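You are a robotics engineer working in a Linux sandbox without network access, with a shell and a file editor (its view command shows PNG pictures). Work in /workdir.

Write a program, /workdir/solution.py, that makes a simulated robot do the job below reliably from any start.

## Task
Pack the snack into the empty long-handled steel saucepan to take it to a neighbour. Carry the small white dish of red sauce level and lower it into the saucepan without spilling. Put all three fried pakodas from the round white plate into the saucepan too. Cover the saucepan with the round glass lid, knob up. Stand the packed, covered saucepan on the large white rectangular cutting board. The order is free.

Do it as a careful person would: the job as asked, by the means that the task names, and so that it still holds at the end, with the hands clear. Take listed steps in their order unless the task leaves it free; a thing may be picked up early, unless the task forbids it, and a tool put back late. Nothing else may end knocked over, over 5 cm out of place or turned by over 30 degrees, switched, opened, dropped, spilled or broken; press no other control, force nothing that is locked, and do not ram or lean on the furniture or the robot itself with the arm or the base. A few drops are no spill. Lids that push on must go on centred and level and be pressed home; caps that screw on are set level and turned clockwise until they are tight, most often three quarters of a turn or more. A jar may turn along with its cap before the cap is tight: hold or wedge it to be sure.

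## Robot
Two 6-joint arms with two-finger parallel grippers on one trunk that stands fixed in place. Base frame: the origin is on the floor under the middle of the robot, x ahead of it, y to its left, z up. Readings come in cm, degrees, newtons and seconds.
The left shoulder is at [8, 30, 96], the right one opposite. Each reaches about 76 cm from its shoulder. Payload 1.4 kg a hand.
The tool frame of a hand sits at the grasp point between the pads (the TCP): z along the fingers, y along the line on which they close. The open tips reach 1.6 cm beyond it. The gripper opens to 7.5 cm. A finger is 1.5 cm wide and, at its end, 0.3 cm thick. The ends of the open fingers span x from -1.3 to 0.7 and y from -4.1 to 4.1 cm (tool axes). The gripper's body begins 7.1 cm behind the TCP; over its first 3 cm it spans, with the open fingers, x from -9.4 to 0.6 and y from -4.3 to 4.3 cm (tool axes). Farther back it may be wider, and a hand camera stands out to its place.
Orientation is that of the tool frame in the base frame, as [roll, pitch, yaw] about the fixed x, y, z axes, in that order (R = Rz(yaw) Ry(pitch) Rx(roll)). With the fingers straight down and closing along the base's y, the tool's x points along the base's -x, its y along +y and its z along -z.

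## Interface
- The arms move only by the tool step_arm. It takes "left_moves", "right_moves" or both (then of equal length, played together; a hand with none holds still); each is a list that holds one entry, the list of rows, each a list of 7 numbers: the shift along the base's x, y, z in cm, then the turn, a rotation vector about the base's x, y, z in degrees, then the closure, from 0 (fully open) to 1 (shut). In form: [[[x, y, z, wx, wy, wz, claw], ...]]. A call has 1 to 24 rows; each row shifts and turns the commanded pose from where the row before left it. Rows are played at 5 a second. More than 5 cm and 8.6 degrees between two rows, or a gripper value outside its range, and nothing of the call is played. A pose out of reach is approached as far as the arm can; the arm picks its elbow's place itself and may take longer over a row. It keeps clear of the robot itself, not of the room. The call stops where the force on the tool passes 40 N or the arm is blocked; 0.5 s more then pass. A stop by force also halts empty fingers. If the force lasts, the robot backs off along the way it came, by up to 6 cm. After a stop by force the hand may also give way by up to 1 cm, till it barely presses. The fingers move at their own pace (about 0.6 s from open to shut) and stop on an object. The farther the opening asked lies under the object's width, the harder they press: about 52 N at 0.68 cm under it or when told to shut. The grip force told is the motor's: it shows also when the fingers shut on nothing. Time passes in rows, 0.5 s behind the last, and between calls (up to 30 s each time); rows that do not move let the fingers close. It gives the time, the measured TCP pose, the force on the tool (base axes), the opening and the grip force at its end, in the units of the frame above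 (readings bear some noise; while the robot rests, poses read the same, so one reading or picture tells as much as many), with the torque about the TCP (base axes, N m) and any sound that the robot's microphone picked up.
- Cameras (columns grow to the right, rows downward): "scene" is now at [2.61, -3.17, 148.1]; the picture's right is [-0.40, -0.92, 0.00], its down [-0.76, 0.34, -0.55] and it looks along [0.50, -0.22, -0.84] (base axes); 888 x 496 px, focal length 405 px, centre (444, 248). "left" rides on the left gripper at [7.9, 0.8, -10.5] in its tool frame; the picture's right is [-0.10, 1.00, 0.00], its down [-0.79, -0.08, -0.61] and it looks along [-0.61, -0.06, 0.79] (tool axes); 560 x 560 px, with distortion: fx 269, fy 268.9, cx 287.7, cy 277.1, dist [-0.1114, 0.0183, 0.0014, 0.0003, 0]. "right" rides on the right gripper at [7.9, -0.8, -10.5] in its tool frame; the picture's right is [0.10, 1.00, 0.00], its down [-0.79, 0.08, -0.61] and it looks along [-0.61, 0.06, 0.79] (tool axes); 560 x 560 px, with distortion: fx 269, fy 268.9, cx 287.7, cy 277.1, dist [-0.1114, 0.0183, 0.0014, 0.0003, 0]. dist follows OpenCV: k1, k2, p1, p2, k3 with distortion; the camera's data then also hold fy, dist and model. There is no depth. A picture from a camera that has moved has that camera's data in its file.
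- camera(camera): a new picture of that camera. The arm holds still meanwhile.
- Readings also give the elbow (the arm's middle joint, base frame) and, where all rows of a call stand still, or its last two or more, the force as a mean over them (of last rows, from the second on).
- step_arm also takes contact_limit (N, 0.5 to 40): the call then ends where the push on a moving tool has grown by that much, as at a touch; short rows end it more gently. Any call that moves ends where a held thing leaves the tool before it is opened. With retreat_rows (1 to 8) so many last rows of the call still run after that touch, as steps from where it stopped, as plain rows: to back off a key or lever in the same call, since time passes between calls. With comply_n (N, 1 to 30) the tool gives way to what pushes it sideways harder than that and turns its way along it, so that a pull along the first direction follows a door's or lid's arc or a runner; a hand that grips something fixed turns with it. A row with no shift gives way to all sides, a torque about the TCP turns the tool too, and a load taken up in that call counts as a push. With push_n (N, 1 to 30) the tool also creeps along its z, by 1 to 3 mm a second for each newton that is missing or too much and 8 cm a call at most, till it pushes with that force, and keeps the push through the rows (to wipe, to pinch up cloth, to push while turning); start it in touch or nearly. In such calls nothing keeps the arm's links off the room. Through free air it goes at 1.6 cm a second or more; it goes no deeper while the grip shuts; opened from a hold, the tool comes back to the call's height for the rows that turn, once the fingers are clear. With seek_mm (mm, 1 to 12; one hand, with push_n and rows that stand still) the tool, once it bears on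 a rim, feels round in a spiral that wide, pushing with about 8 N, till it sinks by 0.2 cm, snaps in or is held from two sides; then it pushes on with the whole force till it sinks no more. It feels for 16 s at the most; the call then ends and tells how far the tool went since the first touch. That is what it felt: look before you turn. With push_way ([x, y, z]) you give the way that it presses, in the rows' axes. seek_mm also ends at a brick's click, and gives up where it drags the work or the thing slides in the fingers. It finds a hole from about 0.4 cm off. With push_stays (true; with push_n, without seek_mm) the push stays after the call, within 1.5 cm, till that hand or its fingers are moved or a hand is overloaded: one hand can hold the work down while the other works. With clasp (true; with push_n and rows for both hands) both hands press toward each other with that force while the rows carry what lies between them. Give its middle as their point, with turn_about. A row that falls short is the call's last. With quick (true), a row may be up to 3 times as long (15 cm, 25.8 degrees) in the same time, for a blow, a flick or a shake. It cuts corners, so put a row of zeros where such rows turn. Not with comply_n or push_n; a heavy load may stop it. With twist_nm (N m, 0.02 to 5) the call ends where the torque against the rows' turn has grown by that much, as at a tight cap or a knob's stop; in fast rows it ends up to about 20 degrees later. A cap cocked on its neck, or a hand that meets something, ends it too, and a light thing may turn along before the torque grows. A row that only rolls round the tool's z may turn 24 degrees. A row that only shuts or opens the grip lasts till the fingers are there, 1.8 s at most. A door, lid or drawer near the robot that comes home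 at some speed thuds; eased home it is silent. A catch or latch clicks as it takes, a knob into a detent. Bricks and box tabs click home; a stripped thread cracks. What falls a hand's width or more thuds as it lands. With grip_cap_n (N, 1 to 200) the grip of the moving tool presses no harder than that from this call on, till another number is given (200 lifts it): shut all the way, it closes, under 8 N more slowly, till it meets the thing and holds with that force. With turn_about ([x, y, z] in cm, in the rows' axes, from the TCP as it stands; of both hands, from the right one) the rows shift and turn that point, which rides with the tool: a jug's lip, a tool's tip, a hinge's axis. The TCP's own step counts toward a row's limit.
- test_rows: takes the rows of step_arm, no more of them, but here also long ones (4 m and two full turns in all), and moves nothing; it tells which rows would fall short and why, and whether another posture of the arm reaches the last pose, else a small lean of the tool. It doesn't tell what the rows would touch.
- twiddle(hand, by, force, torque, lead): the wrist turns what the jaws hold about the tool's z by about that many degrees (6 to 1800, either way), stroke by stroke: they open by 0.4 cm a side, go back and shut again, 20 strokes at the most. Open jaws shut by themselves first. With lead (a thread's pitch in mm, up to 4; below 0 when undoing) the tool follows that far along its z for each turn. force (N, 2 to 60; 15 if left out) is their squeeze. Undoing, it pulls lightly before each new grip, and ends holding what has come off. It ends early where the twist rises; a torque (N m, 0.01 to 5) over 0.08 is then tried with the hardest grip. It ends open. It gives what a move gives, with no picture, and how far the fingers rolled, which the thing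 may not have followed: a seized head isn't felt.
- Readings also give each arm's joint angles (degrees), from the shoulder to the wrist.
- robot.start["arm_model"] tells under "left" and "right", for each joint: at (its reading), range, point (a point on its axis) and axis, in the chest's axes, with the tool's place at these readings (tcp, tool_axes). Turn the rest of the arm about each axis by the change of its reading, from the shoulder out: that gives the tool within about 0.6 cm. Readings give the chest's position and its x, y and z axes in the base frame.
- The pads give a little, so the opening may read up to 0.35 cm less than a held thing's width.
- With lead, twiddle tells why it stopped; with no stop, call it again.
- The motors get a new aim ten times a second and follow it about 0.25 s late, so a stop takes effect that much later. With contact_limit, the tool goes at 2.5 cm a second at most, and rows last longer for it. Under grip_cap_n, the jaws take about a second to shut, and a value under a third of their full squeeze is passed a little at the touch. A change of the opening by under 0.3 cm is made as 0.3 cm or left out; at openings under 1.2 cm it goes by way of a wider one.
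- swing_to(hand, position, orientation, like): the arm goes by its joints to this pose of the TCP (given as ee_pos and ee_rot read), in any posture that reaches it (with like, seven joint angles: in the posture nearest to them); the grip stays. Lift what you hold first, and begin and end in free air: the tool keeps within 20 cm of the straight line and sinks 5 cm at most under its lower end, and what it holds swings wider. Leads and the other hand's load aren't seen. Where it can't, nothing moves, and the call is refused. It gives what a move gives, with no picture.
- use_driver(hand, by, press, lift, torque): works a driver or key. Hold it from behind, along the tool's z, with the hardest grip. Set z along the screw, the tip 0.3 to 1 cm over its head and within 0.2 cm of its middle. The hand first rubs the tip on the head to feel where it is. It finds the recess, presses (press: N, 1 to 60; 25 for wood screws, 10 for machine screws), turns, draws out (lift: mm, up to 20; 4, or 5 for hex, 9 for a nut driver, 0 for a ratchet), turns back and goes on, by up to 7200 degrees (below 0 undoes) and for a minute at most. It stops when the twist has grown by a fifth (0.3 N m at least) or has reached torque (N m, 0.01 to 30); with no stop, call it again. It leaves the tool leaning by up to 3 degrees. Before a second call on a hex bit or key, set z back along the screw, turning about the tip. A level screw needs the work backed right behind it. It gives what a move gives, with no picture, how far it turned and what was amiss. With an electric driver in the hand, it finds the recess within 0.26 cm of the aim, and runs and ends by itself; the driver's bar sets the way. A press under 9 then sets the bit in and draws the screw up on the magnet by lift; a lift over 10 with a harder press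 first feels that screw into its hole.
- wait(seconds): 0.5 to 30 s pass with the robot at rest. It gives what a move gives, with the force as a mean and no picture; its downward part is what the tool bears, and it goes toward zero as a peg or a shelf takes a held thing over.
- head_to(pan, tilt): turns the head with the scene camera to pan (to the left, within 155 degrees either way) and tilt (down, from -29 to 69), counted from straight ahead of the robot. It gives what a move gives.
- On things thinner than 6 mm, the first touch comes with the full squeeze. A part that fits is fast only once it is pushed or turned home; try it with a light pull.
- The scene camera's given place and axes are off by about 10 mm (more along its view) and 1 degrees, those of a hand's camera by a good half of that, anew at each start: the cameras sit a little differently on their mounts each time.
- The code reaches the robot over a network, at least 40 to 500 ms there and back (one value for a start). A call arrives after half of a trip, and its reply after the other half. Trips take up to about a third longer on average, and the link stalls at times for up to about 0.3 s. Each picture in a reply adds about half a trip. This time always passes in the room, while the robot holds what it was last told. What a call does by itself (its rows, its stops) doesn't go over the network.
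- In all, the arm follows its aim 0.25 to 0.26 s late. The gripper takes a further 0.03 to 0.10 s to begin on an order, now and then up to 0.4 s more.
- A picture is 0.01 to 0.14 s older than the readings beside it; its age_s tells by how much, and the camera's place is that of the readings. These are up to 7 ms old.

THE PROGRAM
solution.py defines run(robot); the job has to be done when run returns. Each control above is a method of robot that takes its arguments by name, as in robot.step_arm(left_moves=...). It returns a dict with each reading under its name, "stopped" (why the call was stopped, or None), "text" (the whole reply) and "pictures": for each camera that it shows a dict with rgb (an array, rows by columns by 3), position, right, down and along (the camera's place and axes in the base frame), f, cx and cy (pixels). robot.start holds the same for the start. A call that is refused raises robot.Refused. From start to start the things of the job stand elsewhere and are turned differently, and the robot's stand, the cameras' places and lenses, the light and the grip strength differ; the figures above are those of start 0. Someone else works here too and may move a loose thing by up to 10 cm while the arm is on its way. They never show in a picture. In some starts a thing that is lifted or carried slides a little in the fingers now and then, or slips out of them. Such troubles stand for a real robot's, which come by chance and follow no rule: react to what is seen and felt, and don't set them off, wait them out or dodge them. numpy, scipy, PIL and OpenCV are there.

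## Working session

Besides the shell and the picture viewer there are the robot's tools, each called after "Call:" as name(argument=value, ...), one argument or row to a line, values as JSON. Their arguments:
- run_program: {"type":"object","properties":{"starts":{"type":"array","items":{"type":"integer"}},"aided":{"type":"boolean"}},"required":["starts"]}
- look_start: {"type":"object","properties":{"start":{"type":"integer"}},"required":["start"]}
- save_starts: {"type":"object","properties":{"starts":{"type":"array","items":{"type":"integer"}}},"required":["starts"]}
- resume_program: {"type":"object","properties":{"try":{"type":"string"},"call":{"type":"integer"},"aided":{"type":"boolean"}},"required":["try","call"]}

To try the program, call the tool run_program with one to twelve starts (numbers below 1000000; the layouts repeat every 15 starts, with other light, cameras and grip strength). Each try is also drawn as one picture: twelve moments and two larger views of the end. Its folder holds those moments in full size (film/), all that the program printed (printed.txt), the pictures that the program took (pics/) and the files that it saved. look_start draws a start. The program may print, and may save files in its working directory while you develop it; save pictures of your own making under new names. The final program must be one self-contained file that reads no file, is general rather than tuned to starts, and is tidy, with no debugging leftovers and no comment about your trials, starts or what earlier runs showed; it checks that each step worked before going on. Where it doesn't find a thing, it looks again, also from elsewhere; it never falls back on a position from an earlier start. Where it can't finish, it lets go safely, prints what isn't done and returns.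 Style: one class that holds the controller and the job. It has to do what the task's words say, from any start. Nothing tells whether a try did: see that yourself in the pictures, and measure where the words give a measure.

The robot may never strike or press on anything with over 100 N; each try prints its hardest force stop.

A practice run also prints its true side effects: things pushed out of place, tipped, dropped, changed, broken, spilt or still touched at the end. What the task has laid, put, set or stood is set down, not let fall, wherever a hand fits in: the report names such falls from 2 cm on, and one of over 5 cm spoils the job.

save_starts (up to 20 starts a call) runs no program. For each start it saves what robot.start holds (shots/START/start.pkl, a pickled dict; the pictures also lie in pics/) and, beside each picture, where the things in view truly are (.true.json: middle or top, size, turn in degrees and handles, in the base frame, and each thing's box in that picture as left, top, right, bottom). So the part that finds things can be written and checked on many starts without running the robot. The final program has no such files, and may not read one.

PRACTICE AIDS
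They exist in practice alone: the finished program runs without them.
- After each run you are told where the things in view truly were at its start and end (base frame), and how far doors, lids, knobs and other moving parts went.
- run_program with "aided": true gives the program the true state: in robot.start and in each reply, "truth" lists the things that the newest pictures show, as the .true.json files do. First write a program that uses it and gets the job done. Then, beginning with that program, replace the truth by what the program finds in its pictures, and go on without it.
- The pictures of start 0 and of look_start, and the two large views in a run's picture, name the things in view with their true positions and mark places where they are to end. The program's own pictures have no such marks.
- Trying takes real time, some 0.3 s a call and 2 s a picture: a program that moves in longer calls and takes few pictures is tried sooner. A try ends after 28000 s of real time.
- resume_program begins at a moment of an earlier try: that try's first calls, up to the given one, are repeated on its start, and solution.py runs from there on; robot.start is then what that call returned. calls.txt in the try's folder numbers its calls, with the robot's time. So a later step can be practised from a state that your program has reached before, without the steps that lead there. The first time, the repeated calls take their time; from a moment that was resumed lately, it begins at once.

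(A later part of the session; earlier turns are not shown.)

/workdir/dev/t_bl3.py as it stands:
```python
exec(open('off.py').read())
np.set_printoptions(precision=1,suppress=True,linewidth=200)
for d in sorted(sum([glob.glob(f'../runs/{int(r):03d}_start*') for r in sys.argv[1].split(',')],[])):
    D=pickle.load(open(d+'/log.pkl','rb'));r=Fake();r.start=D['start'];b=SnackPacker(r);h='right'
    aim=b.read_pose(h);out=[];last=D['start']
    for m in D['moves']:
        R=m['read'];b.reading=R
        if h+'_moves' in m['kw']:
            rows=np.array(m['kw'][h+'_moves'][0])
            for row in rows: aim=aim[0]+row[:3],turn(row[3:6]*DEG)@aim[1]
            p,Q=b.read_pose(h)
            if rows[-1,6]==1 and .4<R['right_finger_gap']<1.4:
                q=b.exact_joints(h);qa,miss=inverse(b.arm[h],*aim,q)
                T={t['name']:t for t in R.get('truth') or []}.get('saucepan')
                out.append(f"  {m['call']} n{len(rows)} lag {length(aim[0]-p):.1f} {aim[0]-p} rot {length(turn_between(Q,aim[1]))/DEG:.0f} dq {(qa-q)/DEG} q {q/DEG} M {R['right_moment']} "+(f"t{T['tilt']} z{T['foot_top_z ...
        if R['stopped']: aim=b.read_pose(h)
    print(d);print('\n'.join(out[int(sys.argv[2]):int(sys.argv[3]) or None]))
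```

```bash
cd /workdir/dev; python t_bl3.py 25 0 0 | cut -c1-200 | grep -A28 -E "start(41|47|56)" | head -120
```

```text
../runs/025_start41
  40 n3 lag 0.2 [-0.1 -0.1  0. ] rot 1 dq [-0.1 -0.3  0.3  0.1  0.1  0.7] q [27.7 28.8 88.9  8.5 72.1 -1.2] M [-0.22, -0.12, -0.02] t2 z86.4
  42 n8 lag 3.6 [0.6 0.8 3.4] rot 5 dq [-0.  -1.8 -2.1 -0.7 -1.2  1.7] q [27.8 28.6 84.8 17.6 74.  -1.3] M [-0.05, -0.36, 0.01] t6 z85.1
  43 n7 lag 5.7 [0.8 1.6 5.4] rot 9 dq [ 0.1 -2.7 -2.1 -4.1 -2.8  2.2] q [27.7 28.6 81.8 20.  74.5 -0.7] M [-0.38, -0.28, -0.02] t5 z86.7
  44 n8 lag 5.3 [0.4 1.4 5.1] rot 8 dq [ 0.3 -3.1 -1.2 -3.8 -2.1  1.8] q [27.6 28.5 82.1 17.6 72.7 -0.5] M [-0.27, -0.28, -0.1] t4 z88.1
  47 n17 lag 5.4 [1.4 1.3 5.1] rot 11 dq [ 0.1 -2.7 -1.6 -5.3  0.6  1.7] q [ 40.8  15.5  98.   17.2 115.6  27.4] M [-0.18, -0.1, -0.06] t7 z87.8
  48 n11 lag 5.7 [1.5 1.2 5.3] rot 11 dq [-0.  -2.7 -2.  -5.   0.3  1.8] q [ 39.   15.3  98.6  16.1 112.6  33.9] M [-0.26, -0.05, -0.07] t2 z89.2
  49 n14 lag 5.2 [1.9 1.5 4.6] rot 10 dq [-0.2 -1.6 -2.1 -5.5 -0.3  1.6] q [ 38.3  15.4 106.1   6.9 111.2  33.6] M [-0.19, -0.1, -0.06] t2 z86.4
  50 n10 lag 4.7 [1.5 1.3 4.2] rot 9 dq [ 0.1 -1.8 -1.5 -4.7  0.1  1.6] q [ 37.9  16.7 105.2   5.6 110.5  33.3] M [-0.29, 0.04, -0.13] t3 z86.2
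  51 n9 lag 0.3 [-0.1 -0.3  0. ] rot 1 dq [-0.  -0.3  0.   0.9  0.5  0.4] q [ 38.1  16.8 105.3   5.8 110.3  32.4] M [-0.13, -0.11, 0.04] t2 z86.3
  223 n3 lag 0.5 [ 0.2 -0.1  0.5] rot 2 dq [ 0.1 -0.2 -0.6  0.5  0.9 -1.4] q [53.  23.8 96.1  4.8 94.5 -0.5] M [0.22, 0.46, 0.1] t1 z86.9
  225 n8 lag 4.1 [1.3 0.8 3.9] rot 7 dq [ 0.4 -1.8 -2.2 -2.1  2.5 -2.9] q [52.7 23.7 91.  15.5 93.5 -0.6] M [0.68, 0.28, -0.02] t5 z86.8
  226 n10 lag 5.8 [1.9 1.  5.4] rot 10 dq [ 0.3 -2.5 -2.2 -4.8  3.4 -2.9] q [53.  23.7 89.7 16.3 93.5 -1.3] M [0.54, 0.48, 0.02] t5 z87.5
  227 n10 lag 6.5 [1.8 0.8 6.1] rot 11 dq [ 0.3 -3.2 -2.  -5.2  3.5 -3.2] q [53.  23.7 88.9 14.2 94.4 -1.7] M [0.65, 0.43, 0.04] t3 z88.8
  228 n11 lag 9.7 [3.2 1.1 9.1] rot 17 dq [ 0.2 -4.7 -2.7 -8.6  5.7 -5.8] q [53.1 24.4 89.7 16.8 92.6  0.6] M [0.49, 0.34, 0.04] t4 z86.6 BLOCK
  229 n12 lag 8.3 [2.2 0.8 7.9] rot 14 dq [ 0.2 -5.1 -1.7 -6.1  4.3 -3.5] q [53.  25.1 89.9 15.1 93.2 -0.7] M [0.56, 0.37, 0.06] t3 z86.9 BLOCK
  230 n14 lag 3.5 [0.6 0.1 3.5] rot 5 dq [ 0.1 -3.2  0.  -1.8  1.5 -0.5] q [53.  25.3 89.5 14.8 93.6 -1.5] M [0.61, 0.6, 0.08] t3 z86.8
  231 n9 lag 3.8 [0.2 0.2 3.8] rot 5 dq [ 0.2 -3.3 -0.5 -1.3  0.8 -0.1] q [52.9 23.4 89.6 13.  95.3 -2.4] M [0.67, 0.49, 0.05] t2 z88.4
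  232 n8 lag 6.6 [1.7 0.7 6.4] rot 11 dq [ 0.1 -4.3 -1.3 -4.9  3.  -2.3] q [53.1 23.6 90.1 16.7 93.   0.1] M [0.33, 0.25, 0.0] t2 z86.5 BLOCK
  233 n10 lag 5.7 [1.8 0.5 5.4] rot 10 dq [-0.  -3.4 -1.5 -4.   3.1 -2. ] q [53.3 23.  90.7 16.9 92.2  0.4] M [0.25, 0.15, -0.05] t2 z86.3 BLOCK
  234 n6 lag 0.7 [ 0.4  0.  -0.6] rot 1 dq [-0.2  0.6  1.2 -2.6  0.3 -0.9] q [53.2 23.2 94.9  7.1 94.8 -1.1] M [-0.37, 0.94, -0.04] t0 z87.0
  235 n4 lag 1.4 [ 0.6 -0.1 -1.3] rot 1 dq [-0.2  1.3  1.5 -3.1  0.6 -1.3] q [53.1 23.2 95.8  5.1 94.8 -1.6] M [-0.49, 1.1, -0.21] t1 z86.9
  236 n4 lag 0.4 [ 0.2 -0.1 -0.4] rot 1 dq [-0.1  0.4 -0.   0.   0.3 -0.5] q [53.1 23.2 95.6  5.3 94.8 -1.5] M [0.02, 0.7, 0.05] t1 z86.9
  248 n3 lag 3.1 [-1.7 -0.4 -2.6] rot 5 dq [ 0.5  1.   1.3  2.4 -2.   0.3] q [53.9 25.6 93.5  5.2 96.   0.2] M [0.11, 0.56, 0.06] t0 z87.0
  250 n8 lag 0.9 [-0.7 -0.1  0.6] rot 2 dq [ 0.5 -1.  -0.2  1.6 -0.5 -0.9] q [53.9 25.4 89.1 14.4 94.2 -0.2] M [0.69, 0.14, -0.02] t5 z86.5
  251 n7 lag 3.6 [0.4 0.5 3.6] rot 5 dq [ 0.4 -2.7 -1.  -1.3  1.1 -1.6] q [53.9 25.3 87.9 16.5 94.  -0.7] M [0.62, 0.49, 0.0] t6 z86.4
  252 n10 lag 3.7 [0.5 0.3 3.7] rot 6 dq [ 0.3 -3.  -0.2 -2.4  1.6 -1. ] q [54.  25.2 87.1 15.7 94.4 -0.9] M [0.61, 0.44, 0.13] t4 z87.8
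  253 n11 lag 6.7 [1.7 0.7 6.4] rot 11 dq [ 0.3 -4.1 -1.6 -4.7  3.4 -3.3] q [53.9 25.4 88.3 16.4 93.4  0.9] M [0.57, 0.17, -0.01] t4 z86.2 BLOCK
  254 n12 lag 8.5 [2.7 0.8 8. ] rot 15 dq [-0.1 -5.1 -0.9 -8.2  4.6 -4.1] q [53.9 26.7 86.  18.4 92.9  0.1] M [0.46, 0.4, 0.0] t4 z86.2 BLOCK
--
../runs/025_start47
  182 n3 lag 0.5 [-0.1  0.1 -0.5] rot 2 dq [ 0.4  0.7 -0.2  0.2  0.7 -1.4] q [ 51.1  32.1  87.    5.6 107.7  -3.2] M [0.38, 0.39, 0.07] t2 z86.9
  184 n8 lag 3.5 [0.8 0.5 3.3] rot 5 dq [ 0.6 -1.6 -1.8 -1.3  2.5 -3.2] q [ 51.1  32.1  82.1  16.1 106.2  -3.1] M [0.76, 0.04, -0.01] t4 z86.7
  185 n11 lag 5.4 [1.7 0.6 5.1] rot 9 dq [ 0.3 -2.6 -1.4 -4.8  3.6 -3.3] q [ 51.4  32.   80.4  18.1 106.2  -3.8] M [0.58, 0.34, 0.01] t5 z87.4
  186 n11 lag 6.1 [1.6 0.4 5.8] rot 10 dq [ 0.1 -3.1 -1.5 -4.9  3.4 -3.2] q [ 51.4  31.6  79.9  15.7 107.5  -4.8] M [0.59, 0.26, 0.04] t3 z89.1
  187 n11 lag 6.3 [1.6 0.3 6.1] rot 10 dq [ 0.2 -3.3 -1.4 -5.3  3.6 -3.3] q [ 51.3  31.   79.7  15.4 107.6  -4.8] M [0.66, 0.29, 0.01] t3 z90.0
  190 n22 lag 5.9 [2.2 0.4 5.4] rot 11 dq [ 0.2 -2.  -1.3 -7.3  2.1 -3.4] q [ 27.   29.   79.9  16.1  87.3 -15.4] M [0.6, 0.29, 0.02] t2 z90.9
  191 n22 lag 7.2 [ 2.3 -0.1  6.8] rot 14 dq [ 0.2 -4.2  1.  -9.7  1.3 -3.2] q [  7.2  50.9  43.   34.9  70.4 -23.3] M [0.68, 0.3, -0.06] t7 z87.6
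  192 n11 lag 10.7 [ 3.1 -0.1 10.3] rot 19 dq [  0.1  -5.3  -1.2 -11.2   1.3  -3.7] q [  7.2  51.9  46.7  32.7  69.5 -29.1] M [-0.18, -0.02, -0.17] t2 z87.5 BLOCK
  193 n13 lag 7.8 [ 1.7 -0.2  7.6] rot 13 dq [ 0.  -5.1  0.9 -8.   1.  -2.8] q [  7.   52.8  42.2  32.4  69.2 -29.6] M [0.61, 0.45, -0.07] t3 z88.9
  194 n11 lag 12.4 [ 3.2 -0.1 12. ] rot 22 dq [  0.4  -6.6  -1.2 -12.1   2.4  -4.6] q [  7.3  52.5  44.4  35.8  70.4 -29.7] M [-0.01, 0.01, -0.19] t2 z87.4 BLOCK
  195 n14 lag 8.0 [ 0.5 -0.2  8. ] rot 11 dq [ 0.1 -6.8  1.9 -5.7  0.8 -2. ] q [  7.5  52.8  42.1  30.4  71.6 -31.7] M [0.59, 0.52, 0.02] t6 z89.8
  196 n11 lag 12.7 [ 2.6 -0.2 12.4] rot 22 dq [  0.4  -9.2   2.5 -13.4   2.3  -4.5] q [  7.6  52.9  42.9  37.4  71.6 -28.8] M [0.78, 0.41, 0.25] t3 z87.4 BLOCK
  197 n14 lag 6.3 [-0.9  0.   6.2] rot 7 dq [ 0.4 -8.1  5.7 -4.7  0.9 -0.8] q [  7.6  52.   39.9  30.4  72.8 -31.9] M [0.54, 0.32, -0.04] t9 z91.9
  198 n12 lag 4.0 [-1.1 -0.1  3.8] rot 5 dq [ 0.3 -6.8  6.5 -4.1  0.8 -0.8] q [  7.9  48.2  43.4  28.2  73.  -31.2] M [0.6, 0.4, -0.01] t12 z93.6
  200 n20 lag 2.8 [ 0.1 -0.   2.8] rot 4 dq [ 0.1 -2.3 -0.1 -0.8  0.3 -0.7] q [  8.   42.9  63.5  16.4  73.1 -30.6] M [0.58, 0.16, 0.01] t9 z88.5
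  201 n7 lag 1.7 [ 0.3 -0.1  1.7] rot 2 dq [-0.1 -1.  -0.5 -0.5  0.1 -0.3] q [  7.8  49.5  53.   25.3  72.3 -30. ] M [0.57, 0.07, -0.04] t4 z87.2
  202 n5 lag 0.8 [-0.6 -0.1 -0.5] rot 1 dq [-0.1 -0.8  1.6  0.6 -0.3 -0.1] q [  7.9  49.1  55.5  19.8  72.7 -30.2] M [0.16, 0.65, -0.15] t7 z86.9
../runs/025_start54
  41 n3 lag 0.6 [ 0.1 -0.  -0.6] rot 1 dq [-0.1  1.  -0.2 -0.1  0.   0.5] q [ 11.5  13.2 111.3   4.5  70.4  -6.2] M [-0.42, 0.01, -0.21] t1 z86.9
  43 n8 lag 3.0 [1.1 0.9 2.7] rot 4 dq [-0.  -0.9 -2.5 -0.8 -1.7  2.4] q [ 11.4  13.  106.4  15.   72.5  -7.3] M [-0.21, -0.56, 0.01] t5 z86.6
  44 n7 lag 4.6 [1.1 1.5 4.2] rot 8 dq [ 0.1 -2.1 -2.2 -2.9 -3.3  3.2] q [ 11.4  12.9 103.4  16.1  72.6  -6.2] M [-0.46, -0.46, -0.04] t4 z88.6
  45 n8 lag 3.6 [0.7 1.2 3.3] rot 6 dq [ 0.1 -1.7 -1.5 -2.5 -2.8  2.6] q [ 11.4  11.9 103.8  14.5  71.2  -5.7] M [-0.35, -0.36, -0.02] t2 z90.1
  48 n16 lag 2.6 [-0.   1.3  2.3] rot 4 dq [ 0.3 -0.6 -1.7 -1.2 -3.1  2.7] q [ 19.4  26.6  81.4  24.5  58.2 -15.9] M [-0.14, -0.54, -0.06] t3 z91.5
  49 n10 lag 3.0 [0.  1.  2.9] rot 5 dq [ 0.1 -1.6 -1.3 -1.3 -2.7  2.8] q [ 20.5  26.7  82.8  24.5  59.6 -17.5] M [-0.16, -0.46, 0.07] t1 z90.3
  50 n10 lag 4.1 [0.2 1.3 3.8] rot 6 dq [ 0.1 -2.2 -1.8 -1.8 -3.5  3.2] q [ 20.5  26.7  91.1  15.3  59.6 -16.1] M [-0.25, -0.54, 0.0] t2 z86.9
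  51 n9 lag 0.6 [ 0.2  0.1 -0.6] rot 2 dq [-0.   1.2 -0.8  0.1  0.1  1.5] q [ 20.4  27.2  90.6  16.4  59.6 -18.7] M [0.0, -0.45, -0.02] t0 z87.0
  202 n3 lag 0.4 [ 0.1 -0.  -0.4] rot 1 dq [-0.   0.7 -0.3  0.1  0.1 -1. ] q [ 52.6  24.7  95.1  12.3 113.6  13.1] M [0.37, 0.23, 0.07] t1 z86.9
  204 n8 lag 3.6 [1.3 0.4 3.3] rot 5 dq [ 0.  -1.1 -3.3  0.   2.3 -2.8] q [ 52.4  24.6  91.1  21.2 111.2  13.5] M [0.73, -0.11, -0.07] t5 z86.7
--
../runs/025_start56
  39 n3 lag 0.8 [-0.1 -0.3 -0.8] rot 1 dq [-0.4  0.4  0.7 -0.3 -0.6  0.5] q [28.  28.4 89.3  8.6 73.3 -0.7] M [-0.36, 0.07, -0.04] t2 z86.4
  41 n8 lag 3.0 [0.8 0.7 2.8] rot 4 dq [-0.3 -1.1 -1.8 -1.5 -1.5  1.3] q [27.9 28.1 85.3 18.3 74.4 -0.8] M [-0.1, -0.39, 0.03] t6 z84.9
  42 n10 lag 4.1 [0.9 1.2 3.8] rot 7 dq [-0.1 -1.8 -1.2 -4.1 -2.5  1.7] q [27.8 28.2 82.5 20.  74.6 -0.7] M [-0.31, -0.48, -0.07] t5 z86.6
  43 n10 lag 4.6 [0.6 1.2 4.4] rot 8 dq [-0.1 -2.5 -1.  -4.1 -2.7  1.8] q [27.9 28.1 82.1 17.9 74.1 -0.1] M [-0.25, -0.37, 0.06] t3 z88.3
  46 n17 lag 5.3 [1.5 1.3 4.9] rot 10 dq [ 0.1 -2.6 -1.5 -5.5  0.6  1.6] q [ 40.7  15.7  98.4  16.9 116.   28.1] M [-0.26, -0.02, 0.06] t6 z87.5
  47 n11 lag 5.6 [1.6 1.2 5.2] rot 11 dq [-0.2 -2.8 -1.6 -5.5 -0.1  1.7] q [ 39.3  15.5  98.2  16.7 113.5  34.4] M [-0.21, -0.11, -0.1] t2 z89.3
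  48 n14 lag 4.9 [1.8 1.4 4.3] rot 10 dq [-0.2 -1.7 -1.3 -6.1 -0.3  1.6] q [ 38.5  15.4 105.5   7.6 111.8  34.1] M [-0.31, 0.06, -0.02] t2 z86.5
  49 n10 lag 4.7 [1.8 1.5 4.1] rot 9 dq [-0.  -1.3 -1.5 -5.9  0.   1.6] q [ 38.3  16.  105.6   6.7 111.3  33.7] M [-0.23, -0.11, -0.05] t2 z86.3
  50 n10 lag 0.8 [ 0.2 -0.2 -0.7] rot 1 dq [-0.4  0.7  0.4 -0.5 -0.3  0.7] q [ 38.4  16.2 105.8   6.6 111.   33.1] M [-0.3, 0.18, 0.0] t2 z86.3
  239 n3 lag 0.8 [ 0.  -0.1 -0.8] rot 2 dq [ 0.2  0.7  0.4 -0.5  0.4 -1.5] q [53.6 23.2 96.8  4.4 95.6 -0. ] M [0.19, 0.6, 0.09] t1 z87.0
  241 n8 lag 2.8 [0.9 0.4 2.7] rot 5 dq [ 0.3 -1.3 -1.7 -0.9  1.7 -2.5] q [53.6 23.1 92.5 13.5 94.4 -0.7] M [0.77, 0.07, -0.04] t5 z86.8
  242 n7 lag 6.2 [2.  1.3 5.7] rot 11 dq [ 0.3 -2.6 -2.5 -5.1  3.  -3.4] q [53.7 23.1 90.5 17.3 94.4 -1. ] M [0.58, 0.5, -0.02] t7 z86.8
  243 n10 lag 6.2 [2.  0.9 5.8] rot 11 dq [ 0.2 -2.8 -1.9 -5.5  3.3 -3.3] q [53.8 23.  90.2 14.7 94.7 -0.8] M [0.68, 0.47, -0.04] t4 z88.1
  244 n11 lag 6.9 [2.  0.9 6.6] rot 12 dq [ 0.1 -3.4 -1.9 -6.1  3.2 -3.4] q [53.8 22.8 89.8 14.2 95.3 -1.5] M [0.61, 0.37, 0.07] t3 z88.8
  247 n20 lag 5.3 [2.2 0.8 4.8] rot 10 dq [ 0.1 -1.6 -1.9 -6.2  2.8 -3.5] q [ 44.3   8.9 104.7  11.6  93.4  -3.3] M [0.63, 0.48, -0.11] t2 z91.1
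  248 n19 lag 6.3 [ 2.4 -0.   5.8] rot 11 dq [-0.1 -1.8 -2.5 -6.3  2.7 -3.5] q [27.7 22.9 85.3 16.7 91.  -5.5] M [0.77, 0.24, -0.01] t2 z91.9
  249 n19 lag 11.0 [ 3.1 -1.1 10.5] rot 18 dq [-0.2 -4.6 -3.5 -9.   4.6 -5.5] q [17.4 50.8 44.8 34.9 90.6 -3. ] M [0.44, -0.06, -0.04] t3 z88.0 BLOCK
  250 n13 lag 8.7 [ 1.1 -0.3  8.6] rot 12 dq [ 0.  -6.1  0.2 -6.2  1.9 -1. ] q [17.  53.5 39.4 34.  92.  -6.1] M [0.66, 0.36, 0.06] t3 z90.0
  251 n13 lag 13.0 [ 2.8 -0.8 12.7] rot 21 dq [ -0.1  -7.8  -0.4 -12.3   3.6  -4.5] q [15.5 51.6 41.9 38.2 89.7 -3.1] M [0.69, 0.21, -0.01] t3 z87.6 BLOCK
  252 n14 lag 7.9 [-0.4 -1.2  7.8] rot 11 dq [  0.1 -12.9  14.  -11.8   3.3  -2.2] q [15.3 57.2 27.4 39.6 89.6 -4.4] M [0.71, 0.12, 0.04] t0 z88.1 BLOCK
  255 n9 lag 1.4 [ 0.4 -0.6  1.2] rot 3 dq [-0.2 -1.4  1.3 -2.1  1.1 -1. ] q [15.6 47.  56.8 22.8 89.8 -4.7] M [-0.28, 1.13, -0.05] t2 z87.9
  256 n5 lag 1.0 [-0.  -0.6 -0.7] rot 1 dq [-0.2 -0.1  1.7 -1.2  1.  -0.9] q [15.6 45.9 59.5 18.6 89.9 -4.8] M [-0.05, 1.2, 0.01] t1 z88.0
../runs/025_start57
  39 n3 lag 0.3 [-0.  -0.2 -0.3] rot 1 dq [-0.2  0.2  0.2 -0.1  0.1  0.4] q [ 13.   12.2 113.5   5.2  71.3  -8. ] M [-0.36, -0.09, -0.11] t3 z86.9
  41 n8 lag 3.3 [0.9 0.7 3.1] rot 5 dq [-0.2 -2.2 -1.5 -1.4 -1.8  2.1] q [ 13.   12.1 108.6  15.6  73.7  -9.1] M [-0.25, -0.57, 0.05] t6 z86.9
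  42 n7 lag 4.4 [0.9 1.2 4.1] rot 8 dq [-0.2 -2.7 -1.5 -2.9 -3.2  2.9] q [ 13.1  10.8 106.6  15.3  73.3  -8. ] M [-0.46, -0.45, -0.03] t3 z89.5
  45 n8 lag 3.7 [0.6 1.5 3.3] rot 6 dq [ 0.2 -1.5 -1.4 -3.2 -3.1  2.5] q [19.1 16.1 97.5 16.4 70.5 -7.8] M [-0.3, -0.58, -0.08] t3 z91.6
  46 n4 lag 3.1 [0.5 1.3 2.8] rot 6 dq [ 0.1 -1.3 -1.  -2.9 -3.   2.2] q [19.7 16.4 97.6 16.4 70.6 -8.1] M [-0.28, -0.53, -0.05] t3 z91.3
```

```bash
cd /workdir/dev; cat t_bl4.py; python t_bl4.py 21,23,25 2>&1 | cut -c1-160; python t_bl3.py 23 0 0 | cut -c1-200 | awk '/start(17|39)$/{p=1;print;next} /start/{p=0} p' | head -70
```

```text
exec(open('off.py').read())
np.set_printoptions(precision=1,suppress=True,linewidth=200)
rows_=[]
for d in sorted(sum([glob.glob(f'../runs/{int(r):03d}_start*') for r in sys.argv[1].split(',')],[])):
    D=pickle.load(open(d+'/log.pkl','rb'));r=Fake();r.start=D['start'];b=SnackPacker(r);h='right'
    b.state=D['end']['state']
    aim=b.read_pose(h);best=None;blk=[];clean=True
    for m in D['moves']:
        R=m['read'];b.reading=R
        if h+'_moves' in m['kw']:
            rows=np.array(m['kw'][h+'_moves'][0])
            for row in rows: aim=aim[0]+row[:3],turn(row[3:6]*DEG)@aim[1]
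            p,Q=b.read_pose(h)
            if rows[-1,6]==1 and .4<R['right_finger_gap']<1.4:
                t,T=b.pose(h);rec=(round(length(aim[0]-t),1),round(length(aim[0]-p),1),round(length(turn_between(T,aim[1]))/DEG,1),round(length(turn_between(Q,aim[1]))/DEG,1),m['call'],t-p)
                if R['stopped']: blk.append(rec);clean=False
                elif len(blk)<2 and (best is None or rec[0]>best[0]): best=rec
        if R['stopped']: aim=b.read_pose(h)
    print(d[8:],b.state[STATE[h]]/DEG,'max free',*best or '', *[f'\n      BLOCK {x}' for x in blk[:2]])
021_start18 [-0.7 -0.1 -0.2  2.5  0.1  1.6] max free 7.7 7.0 14.6 13.3 197 [-0.8 -0.6 -0.4]
021_start26 [ 0.   1.7 -1.8  5.4  0.4 -3.9] max free 8.1 6.1 14.9 9.9 43 [-0.7 -0.8 -1.8] 
      BLOCK (np.float64(8.5), np.float64(6.5), np.float64(21.6), np.float64(14.1), 48, array([-0.7, -1. , -1.6])) 
      BLOCK (np.float64(10.9), np.float64(9.2), np.float64(23.1), np.float64(19.6), 244, array([-0.4, -1. , -1.5]))
021_start28 [ 1.1 -1.2  1.1 -0.7  1.3  0.9] max free 6.4 7.0 12.9 13.9 200 [-0.1  0.9  0.7]
021_start29 [ 0.4 -0.6 -0.1  0.7  0.6  1.2] max free 6.1 6.3 15.0 14.0 185 [-0.3  0.3  0.4]
021_start30 [ 0.8 -0.8  0.4  2.3  1.4  0.6] max free 7.1 6.5 16.1 13.8 227 [-0.9  0.5 -0.1]
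021_start31 [-0.3 -0.2  0.2 -0.5  1.6  3. ] max free 8.3 8.3 18.4 16.4 230 [ 0.1 -0.6 -0. ]
021_start32 [-1.4 -0.3  0.1  1.7 -2.   5.2] max free 8.6 8.2 19.5 14.8 223 [-0.6 -0.7 -0.2]
021_start34 [-0.2 -1.1  0.8 -1.1 -0.4 -0.5] max free 6.3 7.1 12.4 13.9 183 [ 0.1 -0.1  0.8]
021_start35 [ 0.3 -0.5  0.5 -0.7  2.7 -0.3] max free 7.5 7.9 13.1 14.2 227 [ 0.2 -0.5  0.3]
021_start36 [ 0.1 -1.5  1.7 -1.3  0.3  2. ] max free 7.0 7.4 13.8 14.0 217 [-0.3  0.2  0.6]
021_start38 [ 1.  -0.5  0.2 -0.3  1.1  0. ] max free 7.4 7.6 12.4 13.2 238 [-0.4  0.4  0.4]
021_start42 [-0.7 -0.3 -0.1  1.4  0.7  2.8] max free 8.3 8.1 19.5 16.2 200 [-0.6 -0.8 -0. ]
023_start12 [-0.7 -0.5  0.3  1.2  0.6  2.6] max free 7.3 7.1 13.3 13.4 202 [-0.6 -0.7  0.1]
023_start14 [ 0.3 -1.1  0.2  0.6  0.4  1.1] max free 6.6 7.2 12.8 13.6 197 [-0.3  0.3  0.8]
023_start17 [-1.4 -0.  -0.2  1.7 -1.8  5.2] max free 8.7 8.2 19.5 14.9 227 [-0.5 -0.8 -0.4]
023_start20 [ 0.2 -0.1  0.4 -1.1  2.5 -0.4] max free 7.7 8.0 12.5 13.7 207 [ 0.4 -0.4  0.1]
023_start23 [ 0.8 -0.8  0.9 -0.8  0.7 -0.5] max free 7.4 7.5 12.4 13.3 193 [-0.4  0.3  0.3]
023_start26 [ 0.4  2.2 -2.2  4.9  0.5 -3.7] max free 7.9 6.0 14.3 9.6 45 [-0.6 -0.3 -1.9] 
      BLOCK (np.float64(7.9), np.float64(6.1), np.float64(20.0), np.float64(12.8), 50, array([-0.6, -0.5, -1.6])) 
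      BLOCK (np.float64(10.9), np.float64(9.1), np.float64(21.8), np.float64(18.5), 174, array([-0.4, -0.6, -1.6]))
023_start27 [-0.9 -0.2 -0.2  1.8  0.3  2.4] max free 6.8 6.5 18.0 14.6 236 [-0.6 -0.8 -0. ]
023_start30 [ 0.7 -0.8  0.3  2.3  1.4  0.7] max free 6.6 5.9 14.7 12.4 169 [-1.   0.2 -0.2]
023_start33 [-0.8 -0.3  0.4  2.1 -0.1  1.3] max free 8.0 7.1 15.2 13.8 232 [-0.9 -0.7 -0.5]
023_start39 [-0.3  0.1 -0.2  2.4  1.5  0.7] max free 7.1 6.3 13.0 10.1 189 [-0.5 -0.7 -0.6]
023_start41 [ 0.7  2.8 -3.5  6.   1.3 -3.2] max free 8.4 6.5 15.5 10.3 45 [-0.4 -0.2 -1.8] 
      BLOCK (np.float64(7.8), np.float64(6.2), np.float64(20.7), np.float64(13.6), 50, array([-0.5, -0.4, -1.4])) 
      BLOCK (np.float64(11.5), np.float64(10.0), np.float64(23.2), np.float64(19.2), 255, array([-0.3, -0.4, -1.5]))
023_start7 [ 0.3 -1.2  0.8  0.4 -1.1 -1. ] max free 7.2 7.6 13.4 13.5 279 [-0.4  0.5  0.6]
025_start26 [ 0.4  2.5 -2.4  4.6  1.1 -3. ] max free 7.2 5.5 16.8 10.3 49 [-0.4 -0.5 -1.6]
025_start41 [ 0.4  2.  -2.3  5.7  0.6 -3.8] max free 8.4 6.5 16.1 11.0 227 [-0.5 -0.8 -1.7] 
      BLOCK (np.float64(11.5), np.float64(9.7), np.float64(22.0), np.float64(17.4), 228, array([-0.5, -0.9, -1.6])) 
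      BLOCK (np.float64(10.1), np.float64(8.3), np.float64(18.8), np.float64(13.8), 229, array([-0.5, -0.8, -1.7]))
025_start47 [-1.4 -0.5  0.2  1.5 -1.8  5.5] max free 8.0 7.8 18.6 13.5 193 [-0.7 -0.8 -0. ] 
      BLOCK (np.float64(11.0), np.float64(10.7), np.float64(24.2), np.float64(19.3), 192, array([-0.7, -0.8,  0. ])) 
      BLOCK (np.float64(12.6), np.float64(12.4), np.float64(26.8), np.float64(22.0), 194, array([-0.7, -0.8,  0. ]))
025_start54 [-0.2  0.  -0.2  2.7  1.4  0.5] max free 8.5 7.7 18.1 15.2 212 [-0.8 -0.5 -0.5] 
      BLOCK (np.float64(11.3), np.float64(10.5), np.float64(24.9), np.float64(22.0), 213, array([-0.8, -0.5, -0.5]))
025_start56 [ 0.3  1.5 -1.6  5.2  0.5 -3.6] max free 10.7 8.7 17.6 12.2 250 [-1.2 -0.4 -1.9] 
      BLOCK (np.float64(13.0), np.float64(11.0), np.float64(22.6), np.float64(18.2), 249, array([-1.2, -0.5, -1.8])) 
      BLOCK (np.float64(15.0), np.float64(13.0), np.float64(25.8), np.float64(21.2), 251, array([-1.3, -0.4, -1.7]))
025_start57 [-0.6 -0.  -0.3  1.5  0.6  2.6] max free 7.7 7.3 18.6 15.3 231 [-0.5 -0.6 -0.2]
../runs/023_start17
  218 n3 lag 0.7 [ 0.  -0.2  0.7] rot 1 dq [-0.  -0.9  0.2  0.2  0.1 -1.2] q [ 51.6  31.6  87.6   5.1 107.4  -3.9] M [0.27, 0.44, 0.04] t2 z86.9
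  220 n8 lag 4.3 [1.1 0.2 4.1] rot 6 dq [ 0.2 -2.4 -1.7 -1.6  2.4 -2.7] q [ 51.5  31.5  82.5  15.8 105.3  -3.2] M [0.71, -0.01, -0.01] t5 z86.6
  221 n7 lag 6.7 [1.9 0.5 6.4] rot 11 dq [ 0.3 -3.3 -2.  -5.1  4.4 -3.7] q [ 51.5  31.5  80.3  17.3 105.5  -4.1] M [0.7, 0.28, 0.05] t4 z87.9
  222 n6 lag 7.7 [1.9 0.2 7.4] rot 12 dq [ 0.1 -4.  -1.6 -6.5  4.2 -4.2] q [ 51.9  31.4  79.6  15.1 107.7  -4.8] M [0.68, 0.39, 0.03] t3 z89.5
  225 n24 lag 7.6 [ 2.7 -0.3  7.1] rot 13 dq [-0.2 -1.8 -3.8 -6.7  1.9 -3.8] q [ 17.5  37.1  67.3  19.4  84.1 -16.4] M [0.7, 0.11, -0.04] t3 z90.2
  226 n8 lag 7.9 [ 2.4 -0.4  7.5] rot 14 dq [ 0.  -2.3 -3.2 -7.4  1.9 -3.5] q [  9.5  50.3  44.4  29.8  78.5 -19. ] M [0.64, 0.28, 0.04] t4 z89.4
  227 n4 lag 8.2 [ 2.5 -0.6  7.8] rot 15 dq [-0.2 -2.7 -2.4 -8.5  1.8 -3.7] q [  9.3  51.   43.8  29.7  78.1 -24.6] M [0.69, 0.16, -0.03] t1 z91.4
  229 n8 lag 8.0 [ 2.2 -0.7  7.6] rot 14 dq [-0.1 -3.6 -0.8 -8.1  2.4 -3.8] q [  9.3  49.9  54.6  18.2  78.7 -25.1] M [0.63, 0.5, 0.0] t3 z87.8
  230 n12 lag 0.9 [ 0.3 -0.2  0.8] rot 1 dq [-0.1  0.1 -1.3  0.5  0.6 -0.4] q [  9.2  49.2  56.   18.8  78.1 -24.6] M [0.02, 0.46, 0.03] t2 z87.9
../runs/023_start39
  40 n3 lag 0.7 [-0.3 -0.3 -0.5] rot 2 dq [-0.5  0.2  0.3  0.8 -0.5  0.6] q [ 11.7  13.4 111.1   4.9  70.9  -6.2] M [-0.35, -0.16, -0.17] t1 z86.9
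  42 n8 lag 3.0 [0.4 0.5 2.9] rot 4 dq [-0.4 -2.2 -1.7  0.1 -2.2  2.1] q [ 11.5  13.3 106.5  14.8  72.8  -6.8] M [-0.21, -0.57, 0.01] t5 z86.7
  43 n7 lag 4.6 [0.7 1.2 4.4] rot 7 dq [-0.2 -3.  -1.8 -2.2 -3.5  2.9] q [ 11.4  12.3 104.3  16.2  72.5  -5.8] M [-0.44, -0.51, -0.05] t4 z88.9
  44 n5 lag 5.0 [0.7 1.3 4.8] rot 8 dq [-0.2 -3.2 -1.7 -3.1 -3.8  2.9] q [ 11.5  11.6 104.2  14.7  71.5  -5. ] M [-0.5, -0.41, -0.06] t2 z90.1
  47 n11 lag 3.5 [-0.1  1.2  3.3] rot 5 dq [-0.1 -1.1 -2.6 -0.6 -4.   2.4] q [ 19.9  25.3  83.   22.5  58.7 -15.1] M [-0.22, -0.58, -0.08] t4 z91.4
  48 n4 lag 2.9 [-0.1  1.   2.8] rot 4 dq [ 0.  -1.4 -1.6 -0.6 -3.1  2.4] q [ 20.5  25.8  82.8  24.9  59.2 -16.8] M [-0.09, -0.55, 0.02] t2 z91.2
  49 n9 lag 2.6 [0.  1.  2.5] rot 4 dq [-0.  -1.5 -0.8 -1.3 -3.   2.5] q [ 20.7  26.8  90.7  16.7  60.2 -16.7] M [-0.14, -0.47, 0.0] t2 z87.0
  50 n7 lag 0.6 [-0.3 -0.2 -0.5] rot 2 dq [-0.3  0.4  0.1  0.7 -0.6  0.9] q [ 20.7  27.   91.   16.4  60.5 -18.1] M [-0.18, -0.27, 0.01] t1 z86.9
  182 n3 lag 0.6 [-0.  -0.4  0.4] rot 2 dq [-0.6 -0.9 -0.1  1.4 -0.8  1.3] q [ 52.1  24.2  95.3  12.8 112.6  12.5] M [0.47, 0.12, 0.1] t1 z87.0
  184 n8 lag 4.0 [1.2 0.  3.8] rot 5 dq [-0.5 -2.6 -2.2 -0.2  1.5 -0.3] q [ 52.2  24.   90.9  22.5 110.7  12.8] M [0.78, -0.1, -0.06] t6 z86.7
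  185 n7 lag 5.8 [ 1.6 -0.2  5.5] rot 8 dq [-0.5 -3.8 -2.3 -1.6  3.  -0.6] q [ 52.3  23.9  88.8  22.1 111.4  11.3] M [0.75, 0.17, 0.07] t4 z88.5
  186 n5 lag 6.2 [ 1.5 -0.3  6. ] rot 9 dq [-0.5 -4.2 -2.1 -2.3  3.2 -0.6] q [ 52.2  23.   88.5  21.4 112.9  10.8] M [0.71, 0.2, 0.05] t2 z90.0
  189 n24 lag 6.3 [ 2.6 -0.3  5.7] rot 10 dq [-0.8 -0.9 -6.2 -2.2 -0.9 -1.3] q [  5.4  26.   80.9  28.1  56.7 -29.5] M [0.53, 0.16, -0.05] t8 z89.0
  190 n8 lag 5.9 [ 2.1 -0.4  5.5] rot 10 dq [ -0.6   1.1 -10.1   0.4  -2.1  -1.7] q [ -4.2  43.4  51.   48.4  45.6 -43.1] M [0.43, 0.27, -0.04] t9 z88.5
  191 n6 lag 5.8 [ 2.2 -0.3  5.4] rot 11 dq [-0.2 -0.  -7.8 -1.3 -0.6 -1.9] q [ -3.7  44.2  49.7  50.5  46.7 -54. ] M [0.49, 0.34, 0.03] t2 z91.0
  193 n9 lag 5.8 [ 2.3 -0.3  5.3] rot 10 dq [-0.1 -1.9 -4.  -3.5  0.4 -1. ] q [ -2.9  41.4  63.5  38.2  48.8 -54.3] M [0.31, 0.6, 0.07] t1 z87.9
  194 n10 lag 0.5 [ 0.2 -0.3  0.4] rot 2 dq [-0.3  1.5 -3.8  3.  -0.1  1.3] q [ -2.9  41.6  63.5  38.   49.5 -52.1] M [-0.1, 0.49, 0.19] t0 z88.0
```

```bash
cd /workdir/dev; diff bak5/p3_move.py p3_move.py; diff bak5/p5_job.py p5_job.py; cat e12.py
```

```text
74c74
<         rows = {hand: [[*map(float, row), self.claw[hand]] for row in list(part) + [np.zeros(6)] * (count - len(part))]
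---
>         rows = {hand: [[*map(float, row), self.claw[hand]] for row in list(part) + [STILL] * (count - len(part))]
88d87
<         A stop takes back the lead by which the soft arm bears its load; that slack is noted.
93d91
<         held.slack = straight_rows(reached, held.aim, 1.2) if STALLED in stopped and held.aim[0][2] > reached[0][2] else []
94a93
>             held.slack = held.slack + way_between(reached, held.aim) if STALLED in stopped else STILL
131c130,140
<         return [row for start, end in zip(poses, poses[1:]) for row in straight_rows(start, end, pace)] + [np.zeros(6)]
---
>         return [row for ends in zip(poses, poses[1:]) for row in straight_rows(way_between(*ends), pace)] + [STILL]
> 
>     def bear(self, rows):
>         """Play rows with a load. The soft arm bears it by trailing its command, but a call that
>         ends with a long lead counts as stalled and lets the arm sag. So the command is slackened
>         at the end of the call, and the slack is taken up at the start of the next."""
>         held = self.held
>         rows = straight_rows(held.slack, 2.0) + rows
>         heavy = length((way_between(self.pose(held.hand), held.aim) + held.slack)[3:]) > SAFE_LEAD
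>         held.slack = heavy * FRICTION_SHARE * (way_between(self.read_pose(held.hand), held.aim) + held.slack)
>         return self.play({held.hand: rows + [STILL, -held.slack / 2, -held.slack / 2] * bool(heavy)})
134,135c143,154
<         """Take the tool through poses; a loaded arm that has stalled first takes up its slack."""
<         return self.play({hand: (self.held.slack if self.held else []) + self.rows_through(hand, keys, pace)})
---
>         """Take the tool through poses; a loaded arm that stalls takes up its load once more."""
>         rows = self.rows_through(hand, keys, pace)
>         if not self.held:
>             return self.play({hand: rows})
>         for part in np.array_split(rows, 1 + len(rows) // 18):
>             stopped = self.bear(list(part))
>             if STALLED in stopped:
>                 stopped = self.bear([STILL])
>             if stopped:
>                 self.held.slack = STILL
>                 break
>         return stopped
138,139c157,158
<         """Move the tool straight to a pose and correct what the soft joints leave over. A loaded
<         arm that stalls below the pose tries again. Gives the distance by which it stays short."""
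---
>         """Move the tool straight to a pose and correct what the soft joints leave over.
>         Gives the distance by which it stays short."""
146,147c165
<             sagged = STALLED in stopped and self.held and tcp[2] < position[2]
<             if not sagged and (miss < within or (stopped and SHIFTED not in stopped) or (count > 2 and corrected > 3)):
---
>             if miss < within or (stopped and SHIFTED not in stopped) or (count > 2 and corrected > 3):
186c204
<         if tries > 1 and self.held and (SHIFTED in stopped or self.held.slack):
---
>         if tries > 1 and SHIFTED in stopped:
199c217
<             self.play({hand: [np.zeros(6)] * 3}, grip_cap_n=force)
---
>             self.play({hand: [STILL] * 3}, grip_cap_n=force)
89c89
<             self.play({hand: [np.r_[1.6 * over * UP, 0, 0, 0], np.zeros(6)]})
---
>             self.play({hand: [np.r_[1.6 * over * UP, 0, 0, 0], STILL]})
98c98
<                                     points=middle + thing_points(name, self.handle) @ plan.rot, slack=[], slid=False)
---
>                                     points=middle + thing_points(name, self.handle) @ plan.rot, slack=STILL, slid=False)
158c158
<             stopped = self.play({hand: self.rows_through(hand, [(position, rot)], 0.7)})
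---
>             stopped = self.go(hand, [(position, rot)], 0.7)
162c162
<         goal = self.as_read(hand, position, rot)
---
>         goal, self.held.slack = self.as_read(hand, position, rot), STILL
166c166
<             self.play({hand: straight_rows(self.held.aim, eased, 0.8) + [np.zeros(6)]})
---
>             self.play({hand: straight_rows(way_between(self.held.aim, eased), 0.8) + [STILL]})
def main(b):
    pass
def run(robot):
    def rp(r): return np.array(r['right_ee_pos'],float),Rotation.from_euler('xyz',r['right_ee_rot'],degrees=True).as_matrix()
    r=robot.start;p0,R0=rp(r);aim=[p0.copy(),R0.copy()]
    def step(rows,tag=''):
        nonlocal r
        r=robot.step_arm(right_moves=[[[*map(float,x),1.0] for x in rows]])
        for x in rows: aim[0]=aim[0]+x[:3];aim[1]=turn(x[3:6]*DEG)@aim[1]
        p,R=rp(r);T={t['name']:t for t in r.get('truth') or []}.get('saucepan')
        print(tag,r['time_s'],'pos',p-p0,'rot',turn_between(R0,R)/DEG,'lag',aim[0]-p,round(length(aim[0]-p),1),round(length(turn_between(R,aim[1]))/DEG,1),'F',r['right_contact_force'],'gap',r['right_finger_gap'],T and (T['centre'],T['tilt']),(r['stopped'] or '')[:50])
        if r['stopped']:
            for k in range(2):
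                r=robot.wait(seconds=1);p,R=rp(r);print('    wait',p-p0,turn_between(R0,R)/DEG)
            aim[:]=p,R
    for k in range(16):
        p,R=rp(r)
        rot=np.clip(turn_between(R,R0)/DEG,-1.5,1.5);xy=np.clip((p0-p)[:2],-.4,.4)
        step([np.r_[xy,1.0*(p[2]-p0[2]<5),rot],np.zeros(6)],f'up{k}')
        if r.get('stopped'): break
    for k in range(3): step([np.zeros(6)]*4,'still')
    step([np.r_[0.5,-0.5,0,0,0,0]]*6+[np.zeros(6)],'side')
    step([np.r_[0,0,1,0,0,0]]*5+[np.zeros(6)],'up5')
    step([np.r_[0,0,2,0,0,0]]*3,'up6fast')
```

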